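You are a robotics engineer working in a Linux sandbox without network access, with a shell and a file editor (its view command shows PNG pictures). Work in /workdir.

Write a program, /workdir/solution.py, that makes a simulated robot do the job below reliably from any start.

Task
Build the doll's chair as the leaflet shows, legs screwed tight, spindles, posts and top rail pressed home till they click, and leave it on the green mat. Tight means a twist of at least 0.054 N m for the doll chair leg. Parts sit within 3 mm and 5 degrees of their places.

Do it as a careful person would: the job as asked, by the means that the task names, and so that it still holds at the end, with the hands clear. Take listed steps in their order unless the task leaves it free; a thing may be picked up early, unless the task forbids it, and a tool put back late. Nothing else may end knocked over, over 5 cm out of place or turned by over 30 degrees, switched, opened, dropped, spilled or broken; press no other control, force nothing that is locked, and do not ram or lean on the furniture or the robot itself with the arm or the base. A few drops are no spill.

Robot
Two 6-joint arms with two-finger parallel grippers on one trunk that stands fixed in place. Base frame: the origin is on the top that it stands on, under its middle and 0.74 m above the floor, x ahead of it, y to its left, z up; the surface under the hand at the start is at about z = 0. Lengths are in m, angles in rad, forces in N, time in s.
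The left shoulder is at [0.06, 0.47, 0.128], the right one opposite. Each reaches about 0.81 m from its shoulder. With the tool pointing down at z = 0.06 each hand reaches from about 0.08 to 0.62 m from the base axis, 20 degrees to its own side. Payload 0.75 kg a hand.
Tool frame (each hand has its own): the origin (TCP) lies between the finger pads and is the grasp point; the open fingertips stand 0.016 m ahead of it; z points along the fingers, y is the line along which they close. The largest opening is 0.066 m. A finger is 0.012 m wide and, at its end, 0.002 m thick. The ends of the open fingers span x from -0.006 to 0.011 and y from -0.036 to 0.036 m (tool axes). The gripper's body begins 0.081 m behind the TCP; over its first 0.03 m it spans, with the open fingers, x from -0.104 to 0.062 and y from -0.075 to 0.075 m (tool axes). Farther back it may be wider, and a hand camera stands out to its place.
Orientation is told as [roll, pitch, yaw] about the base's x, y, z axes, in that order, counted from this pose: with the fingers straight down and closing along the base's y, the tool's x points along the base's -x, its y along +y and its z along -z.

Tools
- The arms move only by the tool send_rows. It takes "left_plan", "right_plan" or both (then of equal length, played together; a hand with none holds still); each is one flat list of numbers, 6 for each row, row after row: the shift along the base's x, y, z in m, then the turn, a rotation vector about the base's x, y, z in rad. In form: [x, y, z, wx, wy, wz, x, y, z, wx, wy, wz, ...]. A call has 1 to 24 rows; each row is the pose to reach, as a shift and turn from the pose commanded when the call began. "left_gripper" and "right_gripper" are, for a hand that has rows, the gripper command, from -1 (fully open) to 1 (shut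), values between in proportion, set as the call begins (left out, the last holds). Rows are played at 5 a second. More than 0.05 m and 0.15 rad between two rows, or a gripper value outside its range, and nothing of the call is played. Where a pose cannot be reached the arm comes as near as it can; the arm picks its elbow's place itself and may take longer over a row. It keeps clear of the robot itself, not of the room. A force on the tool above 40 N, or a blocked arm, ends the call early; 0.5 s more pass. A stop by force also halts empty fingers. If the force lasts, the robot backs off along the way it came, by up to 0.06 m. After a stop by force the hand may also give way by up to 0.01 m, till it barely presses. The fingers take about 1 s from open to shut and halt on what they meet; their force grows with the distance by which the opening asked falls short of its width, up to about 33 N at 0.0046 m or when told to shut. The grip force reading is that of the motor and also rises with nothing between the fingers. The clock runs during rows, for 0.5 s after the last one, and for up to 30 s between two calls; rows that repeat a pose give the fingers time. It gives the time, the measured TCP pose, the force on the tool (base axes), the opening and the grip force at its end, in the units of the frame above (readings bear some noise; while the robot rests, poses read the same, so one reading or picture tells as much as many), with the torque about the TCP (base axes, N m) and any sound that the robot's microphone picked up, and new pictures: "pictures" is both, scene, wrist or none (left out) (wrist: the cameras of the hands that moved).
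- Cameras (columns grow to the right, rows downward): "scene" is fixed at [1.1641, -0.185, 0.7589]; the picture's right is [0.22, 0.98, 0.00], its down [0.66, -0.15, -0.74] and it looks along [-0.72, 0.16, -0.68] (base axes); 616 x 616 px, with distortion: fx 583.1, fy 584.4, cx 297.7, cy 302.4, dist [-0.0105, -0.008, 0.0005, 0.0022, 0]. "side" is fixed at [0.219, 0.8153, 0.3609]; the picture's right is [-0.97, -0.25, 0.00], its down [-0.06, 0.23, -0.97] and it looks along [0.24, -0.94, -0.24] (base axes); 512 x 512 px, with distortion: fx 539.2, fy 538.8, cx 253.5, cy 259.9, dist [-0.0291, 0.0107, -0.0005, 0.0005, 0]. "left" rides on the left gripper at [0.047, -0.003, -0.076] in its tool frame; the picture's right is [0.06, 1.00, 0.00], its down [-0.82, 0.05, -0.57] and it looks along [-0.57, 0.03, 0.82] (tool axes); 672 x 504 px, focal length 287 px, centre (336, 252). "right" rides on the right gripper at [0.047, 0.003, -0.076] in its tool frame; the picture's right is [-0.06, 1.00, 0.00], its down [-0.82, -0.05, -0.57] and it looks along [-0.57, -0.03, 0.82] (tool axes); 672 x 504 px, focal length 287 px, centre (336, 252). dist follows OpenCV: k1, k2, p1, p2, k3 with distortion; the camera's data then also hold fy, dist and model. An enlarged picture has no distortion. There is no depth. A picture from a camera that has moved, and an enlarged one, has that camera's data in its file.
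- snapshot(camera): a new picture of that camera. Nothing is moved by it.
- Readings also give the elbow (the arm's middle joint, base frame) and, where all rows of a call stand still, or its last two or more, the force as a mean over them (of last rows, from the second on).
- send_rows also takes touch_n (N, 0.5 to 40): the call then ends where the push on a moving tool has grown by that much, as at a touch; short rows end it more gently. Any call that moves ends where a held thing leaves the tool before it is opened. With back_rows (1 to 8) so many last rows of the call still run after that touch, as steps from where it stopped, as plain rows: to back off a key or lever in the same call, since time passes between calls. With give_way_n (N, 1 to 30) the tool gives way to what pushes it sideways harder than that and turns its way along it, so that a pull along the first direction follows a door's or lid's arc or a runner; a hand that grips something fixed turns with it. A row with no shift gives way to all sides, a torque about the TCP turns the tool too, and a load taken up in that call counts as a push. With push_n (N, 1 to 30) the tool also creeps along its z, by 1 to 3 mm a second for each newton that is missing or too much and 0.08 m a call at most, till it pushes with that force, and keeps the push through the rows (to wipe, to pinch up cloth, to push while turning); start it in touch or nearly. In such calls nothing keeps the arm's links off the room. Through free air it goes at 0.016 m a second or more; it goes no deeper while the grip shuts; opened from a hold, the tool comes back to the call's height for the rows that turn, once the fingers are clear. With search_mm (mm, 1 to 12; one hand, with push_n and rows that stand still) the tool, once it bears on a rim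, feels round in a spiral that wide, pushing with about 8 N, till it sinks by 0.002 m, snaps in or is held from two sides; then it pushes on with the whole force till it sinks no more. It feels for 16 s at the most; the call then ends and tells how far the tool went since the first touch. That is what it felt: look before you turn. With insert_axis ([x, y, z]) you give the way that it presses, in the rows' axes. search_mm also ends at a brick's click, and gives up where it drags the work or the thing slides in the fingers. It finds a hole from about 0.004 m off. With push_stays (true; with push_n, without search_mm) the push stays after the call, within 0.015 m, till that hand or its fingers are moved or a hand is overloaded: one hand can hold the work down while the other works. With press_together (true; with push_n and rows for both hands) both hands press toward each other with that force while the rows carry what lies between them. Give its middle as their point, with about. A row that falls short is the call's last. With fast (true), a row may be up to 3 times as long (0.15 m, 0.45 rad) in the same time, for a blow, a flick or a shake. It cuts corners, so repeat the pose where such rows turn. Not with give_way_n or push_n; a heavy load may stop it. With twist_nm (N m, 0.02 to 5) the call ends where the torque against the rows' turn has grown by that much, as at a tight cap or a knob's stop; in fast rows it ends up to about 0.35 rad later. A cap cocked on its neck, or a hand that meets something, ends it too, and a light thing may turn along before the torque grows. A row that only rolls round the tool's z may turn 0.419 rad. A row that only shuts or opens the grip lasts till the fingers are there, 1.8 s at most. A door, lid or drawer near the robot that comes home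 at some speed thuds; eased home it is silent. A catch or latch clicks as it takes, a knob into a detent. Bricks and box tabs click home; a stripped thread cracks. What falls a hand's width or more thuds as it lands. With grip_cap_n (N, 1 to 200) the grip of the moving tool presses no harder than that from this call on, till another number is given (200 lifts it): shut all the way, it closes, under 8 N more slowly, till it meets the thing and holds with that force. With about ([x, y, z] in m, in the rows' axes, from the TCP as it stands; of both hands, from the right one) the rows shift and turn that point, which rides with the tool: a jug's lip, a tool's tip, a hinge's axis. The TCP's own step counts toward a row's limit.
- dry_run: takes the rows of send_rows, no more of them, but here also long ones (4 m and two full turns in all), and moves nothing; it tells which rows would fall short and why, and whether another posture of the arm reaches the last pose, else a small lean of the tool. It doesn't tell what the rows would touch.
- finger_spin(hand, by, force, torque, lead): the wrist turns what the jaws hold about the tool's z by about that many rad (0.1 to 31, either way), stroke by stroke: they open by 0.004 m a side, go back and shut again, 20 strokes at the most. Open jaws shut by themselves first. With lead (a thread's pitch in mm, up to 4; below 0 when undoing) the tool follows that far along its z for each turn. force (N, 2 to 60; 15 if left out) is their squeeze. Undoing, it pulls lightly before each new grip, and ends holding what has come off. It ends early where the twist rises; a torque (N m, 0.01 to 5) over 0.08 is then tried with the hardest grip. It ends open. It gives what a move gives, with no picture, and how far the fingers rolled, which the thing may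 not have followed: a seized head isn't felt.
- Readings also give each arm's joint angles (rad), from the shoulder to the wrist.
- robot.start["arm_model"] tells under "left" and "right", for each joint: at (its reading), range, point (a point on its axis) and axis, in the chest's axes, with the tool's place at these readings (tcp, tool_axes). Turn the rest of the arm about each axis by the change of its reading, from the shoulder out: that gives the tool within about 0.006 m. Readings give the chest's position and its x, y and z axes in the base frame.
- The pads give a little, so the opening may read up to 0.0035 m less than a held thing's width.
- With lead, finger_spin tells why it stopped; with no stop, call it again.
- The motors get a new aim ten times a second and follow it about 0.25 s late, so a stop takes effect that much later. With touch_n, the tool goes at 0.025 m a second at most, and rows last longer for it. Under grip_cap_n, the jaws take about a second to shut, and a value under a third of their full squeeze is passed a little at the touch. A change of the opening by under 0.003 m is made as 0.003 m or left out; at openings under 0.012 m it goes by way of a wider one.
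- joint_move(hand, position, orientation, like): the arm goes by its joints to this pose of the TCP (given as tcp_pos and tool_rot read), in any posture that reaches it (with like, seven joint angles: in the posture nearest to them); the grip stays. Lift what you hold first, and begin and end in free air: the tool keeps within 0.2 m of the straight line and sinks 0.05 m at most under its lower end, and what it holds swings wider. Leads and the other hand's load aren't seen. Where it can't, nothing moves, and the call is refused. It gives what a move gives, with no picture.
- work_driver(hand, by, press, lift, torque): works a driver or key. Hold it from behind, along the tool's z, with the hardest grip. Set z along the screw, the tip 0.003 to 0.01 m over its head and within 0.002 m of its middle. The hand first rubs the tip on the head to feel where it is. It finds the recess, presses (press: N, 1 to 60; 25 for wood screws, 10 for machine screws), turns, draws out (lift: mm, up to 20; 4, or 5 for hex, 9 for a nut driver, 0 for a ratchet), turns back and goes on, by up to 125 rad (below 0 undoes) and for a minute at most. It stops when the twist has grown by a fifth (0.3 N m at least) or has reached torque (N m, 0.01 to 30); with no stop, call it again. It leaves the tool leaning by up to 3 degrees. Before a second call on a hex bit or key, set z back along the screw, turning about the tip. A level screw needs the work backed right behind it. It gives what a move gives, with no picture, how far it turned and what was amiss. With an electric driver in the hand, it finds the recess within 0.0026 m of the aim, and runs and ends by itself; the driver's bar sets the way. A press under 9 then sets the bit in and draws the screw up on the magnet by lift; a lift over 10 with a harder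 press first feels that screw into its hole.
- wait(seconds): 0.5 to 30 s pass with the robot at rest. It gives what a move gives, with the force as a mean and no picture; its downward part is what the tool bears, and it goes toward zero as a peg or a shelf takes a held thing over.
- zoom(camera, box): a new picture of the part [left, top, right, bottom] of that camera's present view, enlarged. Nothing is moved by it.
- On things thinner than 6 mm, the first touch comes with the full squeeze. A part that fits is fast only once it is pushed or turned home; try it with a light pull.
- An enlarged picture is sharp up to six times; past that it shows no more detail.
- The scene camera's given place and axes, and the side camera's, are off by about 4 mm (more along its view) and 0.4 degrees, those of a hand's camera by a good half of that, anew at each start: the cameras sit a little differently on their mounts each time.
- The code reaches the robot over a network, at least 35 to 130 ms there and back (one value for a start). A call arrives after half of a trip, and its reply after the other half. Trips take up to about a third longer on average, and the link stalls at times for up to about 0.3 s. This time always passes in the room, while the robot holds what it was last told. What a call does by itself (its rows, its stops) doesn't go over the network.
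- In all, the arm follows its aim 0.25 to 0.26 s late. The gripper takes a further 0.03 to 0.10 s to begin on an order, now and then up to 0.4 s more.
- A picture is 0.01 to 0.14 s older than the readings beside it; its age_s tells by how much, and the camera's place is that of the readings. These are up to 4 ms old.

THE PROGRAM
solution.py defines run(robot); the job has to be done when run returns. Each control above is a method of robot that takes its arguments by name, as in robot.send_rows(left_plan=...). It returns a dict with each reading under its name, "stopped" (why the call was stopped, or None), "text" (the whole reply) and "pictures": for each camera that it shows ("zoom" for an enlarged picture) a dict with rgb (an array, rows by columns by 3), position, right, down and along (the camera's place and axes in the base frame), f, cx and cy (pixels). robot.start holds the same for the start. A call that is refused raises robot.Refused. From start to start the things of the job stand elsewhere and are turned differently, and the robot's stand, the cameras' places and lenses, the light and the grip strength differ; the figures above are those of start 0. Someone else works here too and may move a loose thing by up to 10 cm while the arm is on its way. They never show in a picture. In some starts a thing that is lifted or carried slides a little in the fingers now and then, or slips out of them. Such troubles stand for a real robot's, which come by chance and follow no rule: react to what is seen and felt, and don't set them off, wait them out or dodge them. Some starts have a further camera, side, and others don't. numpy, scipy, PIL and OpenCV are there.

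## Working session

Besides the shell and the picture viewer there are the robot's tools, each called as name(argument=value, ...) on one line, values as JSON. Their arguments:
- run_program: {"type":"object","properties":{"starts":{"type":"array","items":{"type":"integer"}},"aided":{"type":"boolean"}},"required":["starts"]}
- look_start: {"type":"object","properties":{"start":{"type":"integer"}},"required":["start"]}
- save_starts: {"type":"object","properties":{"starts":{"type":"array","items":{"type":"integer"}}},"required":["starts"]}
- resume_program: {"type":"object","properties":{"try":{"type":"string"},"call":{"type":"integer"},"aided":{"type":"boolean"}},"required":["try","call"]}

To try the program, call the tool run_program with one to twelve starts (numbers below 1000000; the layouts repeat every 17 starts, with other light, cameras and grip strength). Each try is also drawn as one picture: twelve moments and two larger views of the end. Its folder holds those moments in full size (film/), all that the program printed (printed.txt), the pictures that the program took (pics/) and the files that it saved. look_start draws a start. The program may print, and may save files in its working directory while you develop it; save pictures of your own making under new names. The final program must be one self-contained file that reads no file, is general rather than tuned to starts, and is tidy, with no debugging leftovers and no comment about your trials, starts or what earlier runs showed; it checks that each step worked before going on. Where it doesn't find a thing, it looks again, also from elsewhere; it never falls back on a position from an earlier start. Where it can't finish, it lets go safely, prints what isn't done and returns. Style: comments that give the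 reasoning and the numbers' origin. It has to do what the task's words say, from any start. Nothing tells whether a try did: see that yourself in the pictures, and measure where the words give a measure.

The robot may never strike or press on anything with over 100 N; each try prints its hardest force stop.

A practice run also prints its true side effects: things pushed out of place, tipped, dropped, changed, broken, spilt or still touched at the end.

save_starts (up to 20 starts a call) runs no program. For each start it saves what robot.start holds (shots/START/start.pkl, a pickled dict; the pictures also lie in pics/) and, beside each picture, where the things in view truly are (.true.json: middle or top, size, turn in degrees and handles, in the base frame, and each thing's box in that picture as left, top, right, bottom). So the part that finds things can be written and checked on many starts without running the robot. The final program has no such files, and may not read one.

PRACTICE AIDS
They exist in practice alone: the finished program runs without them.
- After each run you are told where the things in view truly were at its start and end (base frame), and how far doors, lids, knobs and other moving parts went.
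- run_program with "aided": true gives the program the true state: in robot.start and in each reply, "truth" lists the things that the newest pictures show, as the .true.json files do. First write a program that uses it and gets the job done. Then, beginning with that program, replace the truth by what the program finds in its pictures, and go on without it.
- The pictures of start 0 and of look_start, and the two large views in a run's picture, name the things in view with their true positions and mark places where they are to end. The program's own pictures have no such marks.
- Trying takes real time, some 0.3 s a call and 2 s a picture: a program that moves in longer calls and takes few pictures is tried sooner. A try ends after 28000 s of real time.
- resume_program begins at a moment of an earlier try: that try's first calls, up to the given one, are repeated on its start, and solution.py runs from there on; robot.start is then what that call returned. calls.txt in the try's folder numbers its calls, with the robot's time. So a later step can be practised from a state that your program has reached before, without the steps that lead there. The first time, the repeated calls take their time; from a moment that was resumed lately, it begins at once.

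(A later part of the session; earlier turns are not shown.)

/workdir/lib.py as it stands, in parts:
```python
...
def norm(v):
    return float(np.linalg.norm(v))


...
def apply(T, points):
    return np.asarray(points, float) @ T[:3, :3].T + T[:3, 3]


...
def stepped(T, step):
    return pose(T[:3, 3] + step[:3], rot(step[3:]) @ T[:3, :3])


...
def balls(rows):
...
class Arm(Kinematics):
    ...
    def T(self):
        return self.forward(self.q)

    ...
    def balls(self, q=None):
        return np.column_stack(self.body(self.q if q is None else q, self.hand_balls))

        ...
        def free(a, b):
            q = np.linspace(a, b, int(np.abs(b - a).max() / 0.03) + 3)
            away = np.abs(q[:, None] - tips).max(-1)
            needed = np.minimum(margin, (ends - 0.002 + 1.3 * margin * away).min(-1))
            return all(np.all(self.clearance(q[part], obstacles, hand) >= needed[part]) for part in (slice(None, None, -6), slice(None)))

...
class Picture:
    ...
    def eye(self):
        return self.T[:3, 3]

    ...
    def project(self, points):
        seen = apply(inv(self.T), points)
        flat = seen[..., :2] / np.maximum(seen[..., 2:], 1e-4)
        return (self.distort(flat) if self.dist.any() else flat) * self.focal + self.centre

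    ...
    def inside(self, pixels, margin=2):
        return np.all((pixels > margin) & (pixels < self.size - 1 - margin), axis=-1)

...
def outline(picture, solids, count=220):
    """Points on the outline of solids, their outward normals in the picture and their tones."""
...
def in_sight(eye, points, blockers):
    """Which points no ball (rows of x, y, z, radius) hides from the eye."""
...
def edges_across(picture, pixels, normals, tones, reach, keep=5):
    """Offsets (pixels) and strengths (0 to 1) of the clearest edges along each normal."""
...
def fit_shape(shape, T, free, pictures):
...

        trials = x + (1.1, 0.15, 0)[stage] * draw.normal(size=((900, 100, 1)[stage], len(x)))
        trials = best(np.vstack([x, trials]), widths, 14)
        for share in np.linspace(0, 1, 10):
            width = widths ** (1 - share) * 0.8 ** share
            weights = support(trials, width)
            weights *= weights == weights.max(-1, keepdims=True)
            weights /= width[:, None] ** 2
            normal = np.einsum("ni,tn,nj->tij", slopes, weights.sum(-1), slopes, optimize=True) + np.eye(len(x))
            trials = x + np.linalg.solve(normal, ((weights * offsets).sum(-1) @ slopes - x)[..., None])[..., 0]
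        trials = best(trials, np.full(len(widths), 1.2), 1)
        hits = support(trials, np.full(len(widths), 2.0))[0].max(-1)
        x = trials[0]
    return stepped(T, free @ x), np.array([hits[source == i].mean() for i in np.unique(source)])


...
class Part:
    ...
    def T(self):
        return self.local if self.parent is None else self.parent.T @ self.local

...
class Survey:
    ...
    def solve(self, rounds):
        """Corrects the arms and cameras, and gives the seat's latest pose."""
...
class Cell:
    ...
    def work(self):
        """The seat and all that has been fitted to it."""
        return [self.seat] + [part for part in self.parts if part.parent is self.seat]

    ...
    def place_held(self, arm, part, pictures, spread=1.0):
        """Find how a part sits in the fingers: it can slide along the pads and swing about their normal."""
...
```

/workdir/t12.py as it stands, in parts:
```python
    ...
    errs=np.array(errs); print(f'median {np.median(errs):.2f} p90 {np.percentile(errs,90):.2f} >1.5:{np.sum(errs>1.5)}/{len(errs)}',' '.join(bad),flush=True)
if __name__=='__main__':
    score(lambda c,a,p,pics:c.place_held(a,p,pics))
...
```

View /workdir/view/a.png

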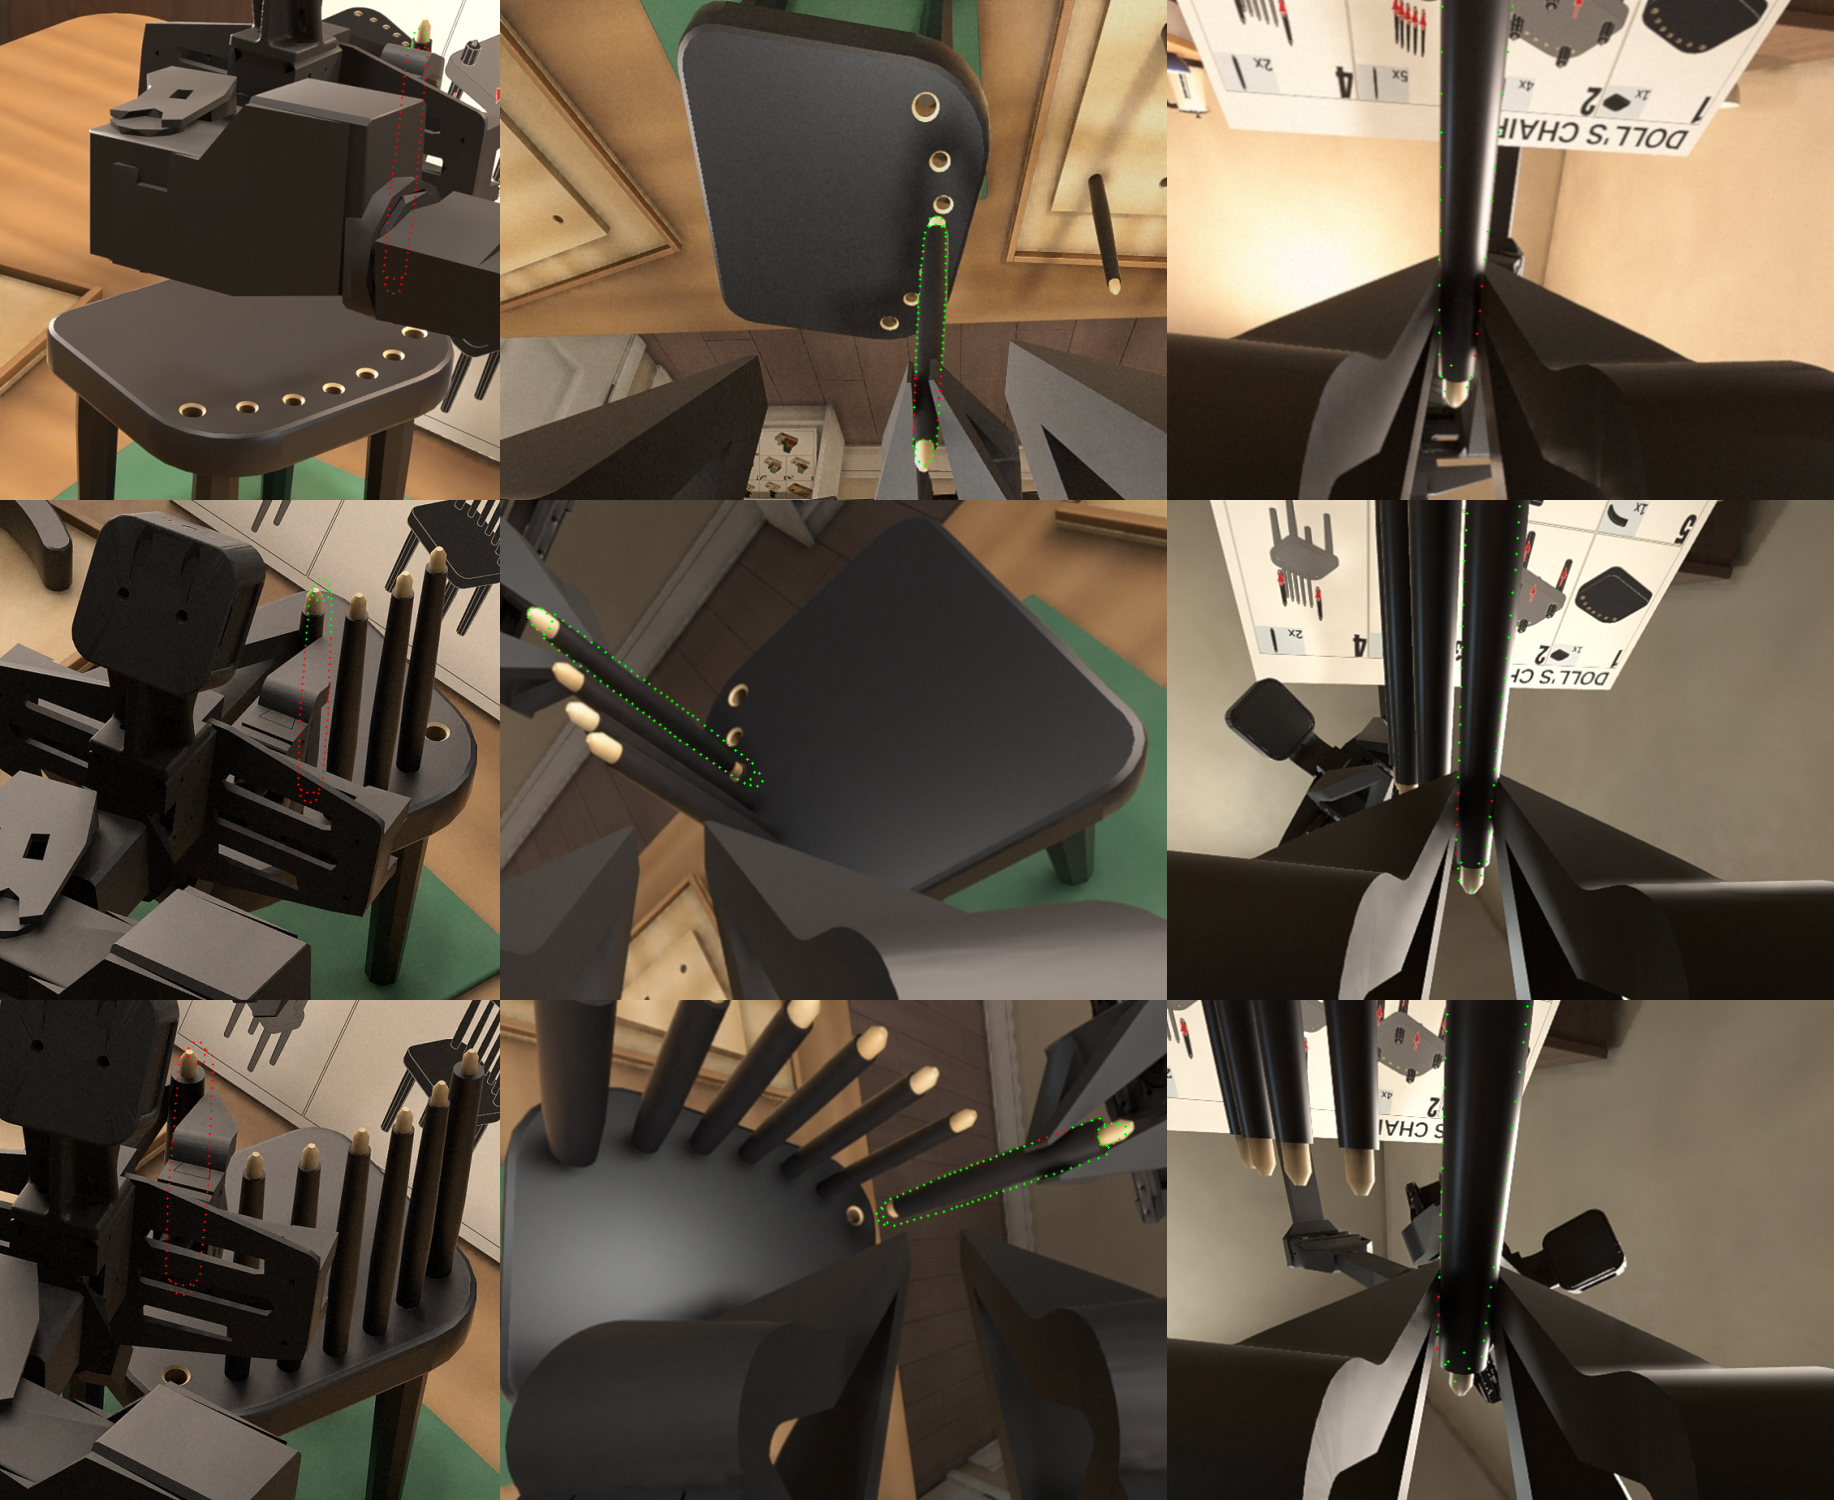

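```bash
cd /workdir; cat > t14.py <<'EOF'
from t12 import *
import lib
OPT={}
def fit_shape2(shape, T, free, pictures):
    fat=OPT.get('fat',0); power=OPT.get('power',0); gain=OPT.get('gain',1)
    n=free.shape[1]
    draw, x = np.random.default_rng(0), np.zeros(n+len(pictures))
    for stage in range(3):
        now = stepped(T, free @ x[:n])
        solids, parts = [(apply(now, corners), tone) for corners, tone in shape], []
        for index, picture in enumerate(pictures):
            found = outline(picture, solids)
            seen = picture.inside(picture.project(found[0])) & in_sight(picture.eye, found[0], picture.blockers)
            if OPT.get('mask'): seen &= in_sight(picture.eye, 3*found[0]-2*picture.eye, OPT['rods'])
            points, normals, tones = (column[seen] for column in found)
            if len(points) < 12:
                continue
            pixels = picture.project(points)
            moves = free[:3].T[:, None] + np.cross(free[3:].T[:, None], points - now[:3, 3])
            slopes = ((picture.project(points + 0.01 * moves) - pixels) * normals).sum(-1).T * 100
            spread = np.linalg.norm(slopes, axis=1).max()
            slopes=np.c_[slopes,np.outer(np.full(len(points),fat),np.eye(len(pictures))[index])]
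            reach = int(6 + (2.5, 0.4, 0)[stage] * spread)
            offsets,strengths=edges_across(picture, pixels, normals, tones, reach)
            offsets=offsets-fat*x[n+index]
            alike=((normals@normals.T>0.95)&(tones[:,None]==tones)).sum(1)
            parts.append((slopes, offsets,strengths,gain*alike**-float(power),
                          np.full(len(points), max(1.5, (0.3, 0.08, 0)[stage] * spread)), np.full(len(points), index)))
        if not parts:
            return T, np.zeros(1)
        slopes, offsets, strengths, votes, widths, source = (np.concatenate(column) for column in zip(*parts))
        def support(trials, width):
            gaps = offsets - ((trials - x) @ slopes.T)[..., None]
            return strengths * np.exp(-0.5 * (gaps / width[:, None]) ** 2)
        def best(trials, width, count):
            score = support(trials, width).max(-1)@votes - 0.5 * (trials ** 2).sum(1)
            return trials[np.argsort(-score)[:count]]
        trials = x + (1.1, 0.15, 0)[stage] * draw.normal(size=((900, 100, 1)[stage], len(x)))*(np.arange(len(x))<n)
        trials = best(np.vstack([x, trials]), widths, 14)
        for share in np.linspace(0, 1, 10):
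            width = widths ** (1 - share) * 0.8 ** share
            weights = support(trials, width)
            weights *= weights == weights.max(-1, keepdims=True)
            weights *= (votes/width ** 2)[:,None]
            normal = np.einsum("ni,tn,nj->tij", slopes, weights.sum(-1), slopes, optimize=True) + np.eye(len(x))
            trials = x + np.linalg.solve(normal, ((weights * offsets).sum(-1) @ slopes - x)[..., None])[..., 0]
        trials = best(trials, np.full(len(widths), 1.2), 1)
        hits = support(trials, np.full(len(widths), 2.0))[0].max(-1)
        x = trials[0]
    return stepped(T, free @ x[:n]), np.array([hits[source == i].mean() for i in np.unique(source)])
lib.fit_shape=fit_shape2
def method(c,a,p,pics):
    OPT['rods']=np.vstack([np.zeros((0,4))]+[r.balls()+[0,0,0,.001] for r in c.work[1:] if type(r) in((Leg,) if isinstance(p,Leg) else (Spindle,Post))])
    return c.place_held(a,p,pics)
if __name__=='__main__':
  for o in eval(sys.argv[1]):
    OPT.clear(); OPT.update(o); print(o,end=' '); score(method)
EOF
export OMP_NUM_THREADS=1 OPENBLAS_NUM_THREADS=1; (python3 t14.py "[dict(fat=1.5),dict(power=.5,gain=3),dict(power=.5,gain=3,fat=1.5),dict(mask=1)]" > view/o1.txt &  python3 t14.py "[dict(power=.75,gain=5,fat=1.5),dict(power=.5,gain=1,fat=1.5),dict(power=.5,gain=2,fat=3,mask=1),dict(power=1,gain=5,fat=1.5)]" > view/o2.txt; wait); cat view/o1.txt view/o2.txt
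```

```text
{'fat': 1.5} median 0.54 p90 2.08 >1.5:26/144 18/709s:3.5 18/717s:2.0 18/721s:2.1 18/730s:2.3 [dropped 831 [-5.7 -4.1  0.5]] [dropped 845 [ 2.6  1.9 -0.9]] 18/918s:2.1 19/111l:2.4 22/103l:2.5 24/101l:2.9 25/897s:3.3 29/705s:3.7 29/719s:2.6 29/830s:2.4 29/1044p:2.2 29/1060p:2.5 29/1064p:2.6 29/1073p:2.5 31/94l:2.1
{'power': 0.5, 'gain': 3} median 0.49 p90 2.05 >1.5:20/144 18/709s:3.4 [dropped 831 [-5.4 -3.8  0.5]] [dropped 845 [-3.7 -1.9 -2.2]] 18/966s:2.1 22/103l:2.1 24/101l:2.5 24/997p:2.5 24/1014p:2.3 26/1009p:4.3 26/1019p:4.1 29/1044p:2.2 29/1060p:4.0 29/1064p:2.5 29/1073p:4.1 29/1077p:3.1 29/1087p:3.3 31/94l:2.5
{'power': 0.5, 'gain': 3, 'fat': 1.5} median 0.48 p90 1.85 >1.5:21/144 18/709s:3.6 18/721s:2.2 [dropped 831 [-5.6 -3.9  0.4]] [dropped 845 [-4.7 -2.6 -0.9]] 18/966s:2.3 22/103l:2.4 24/101l:2.8 24/997p:2.3 29/822s:2.8 29/830s:2.2 29/1060p:2.8 29/1073p:3.4 31/94l:2.1
{'mask': 1} median 0.53 p90 2.16 >1.5:22/144 18/709s:3.5 18/717s:2.0 18/721s:2.1 18/730s:2.3 [dropped 831 [ 0.8  0.6 -0.9]] [dropped 845 [-1.9 -0.5 -5.4]] 18/918s:2.3 22/103l:2.2 24/101l:2.6 24/997p:2.0 24/1014p:2.3 29/822s:5.6 29/830s:6.2 29/1044p:8.8 29/1060p:7.6 29/1064p:6.7 29/1073p:4.3 29/1077p:7.2 29/1087p:7.7 31/94l:2.4
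{'power': 0.75, 'gain': 5, 'fat': 1.5} median 0.48 p90 2.07 >1.5:24/144 18/709s:3.6 18/721s:2.8 [dropped 831 [-5.1 -3.5  0.2]] [dropped 845 [-4.7 -2.5 -0.9]] 18/966s:2.3 19/800s:3.5 22/103l:2.3 24/101l:3.0 24/997p:2.5 26/1019p:4.1 29/822s:5.6 29/830s:4.7 29/1060p:2.4 29/1073p:3.3 29/1077p:2.1 29/1087p:3.1 31/94l:2.1
{'power': 0.5, 'gain': 1, 'fat': 1.5} median 0.49 p90 1.88 >1.5:21/144 18/709s:3.6 18/721s:2.2 [dropped 831 [-5.5 -3.8  0.3]] [dropped 845 [-4.7 -2.6 -0.9]] 22/103l:2.4 24/101l:2.8 24/997p:2.3 29/822s:2.5 29/830s:2.1 29/1060p:3.3 29/1073p:3.5 29/1077p:2.8 29/1087p:3.4 31/94l:2.2
{'power': 0.5, 'gain': 2, 'fat': 3, 'mask': 1} median 0.45 p90 1.84 >1.5:19/144 18/721s:2.2 [dropped 831 [-5.5 -3.8  0.3]] [dropped 845 [-4.7 -2.5 -0.9]] 19/102l:2.0 19/111l:2.2 22/103l:2.4 24/101l:2.8 24/997p:2.1 29/822s:2.3 29/830s:2.2 29/1060p:2.9 29/1073p:3.4 31/94l:2.1
{'power': 1, 'gain': 5, 'fat': 1.5} median 0.55 p90 2.34 >1.5:25/144 18/709s:2.8 18/721s:2.7 18/730s:3.0 [dropped 831 [-5.9 -4.1  0.6]] [dropped 845 [-4.7 -2.5 -0.9]] 18/966s:2.2 19/800s:3.5 22/103l:2.3 24/101l:3.1 24/997p:2.5 24/1065p:2.5? 26/1019p:3.9 28/1051p:4.8 29/822s:5.9 29/830s:5.1 29/1060p:3.0 29/1073p:4.5 29/1077p:2.3 29/1087p:2.7 31/94l:2.2
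```

```bash
cd /workdir; ls; wc -l src/*
```

```text
__pycache__
build.py
cam.py
devtools.py
e1.py
e2.py
e3.py
ed.py
final.py
kin.py
lib.py
mont.py
old
pics
plot.py
runs
shots
solution.py
src
start0
t1.py
t10.py
t11.py
t12.py
t13.py
t14.py
t2.py
t3.py
t4.py
t5.py
t6.py
t7.py
t8.py
t9.py
topview.py
view
    13 src/_head.txt
   139 src/a_geom.py
   115 src/b_arm.py
   261 src/c_move.py
   142 src/d_view.py
   154 src/e_fit.py
   193 src/f_parts.py
    70 src/g_survey.py
   187 src/i_cell.py
   162 src/i_find.py
   300 src/j_skills.py
   127 src/j_work.py
   477 src/k_job.py
  2340 total
```

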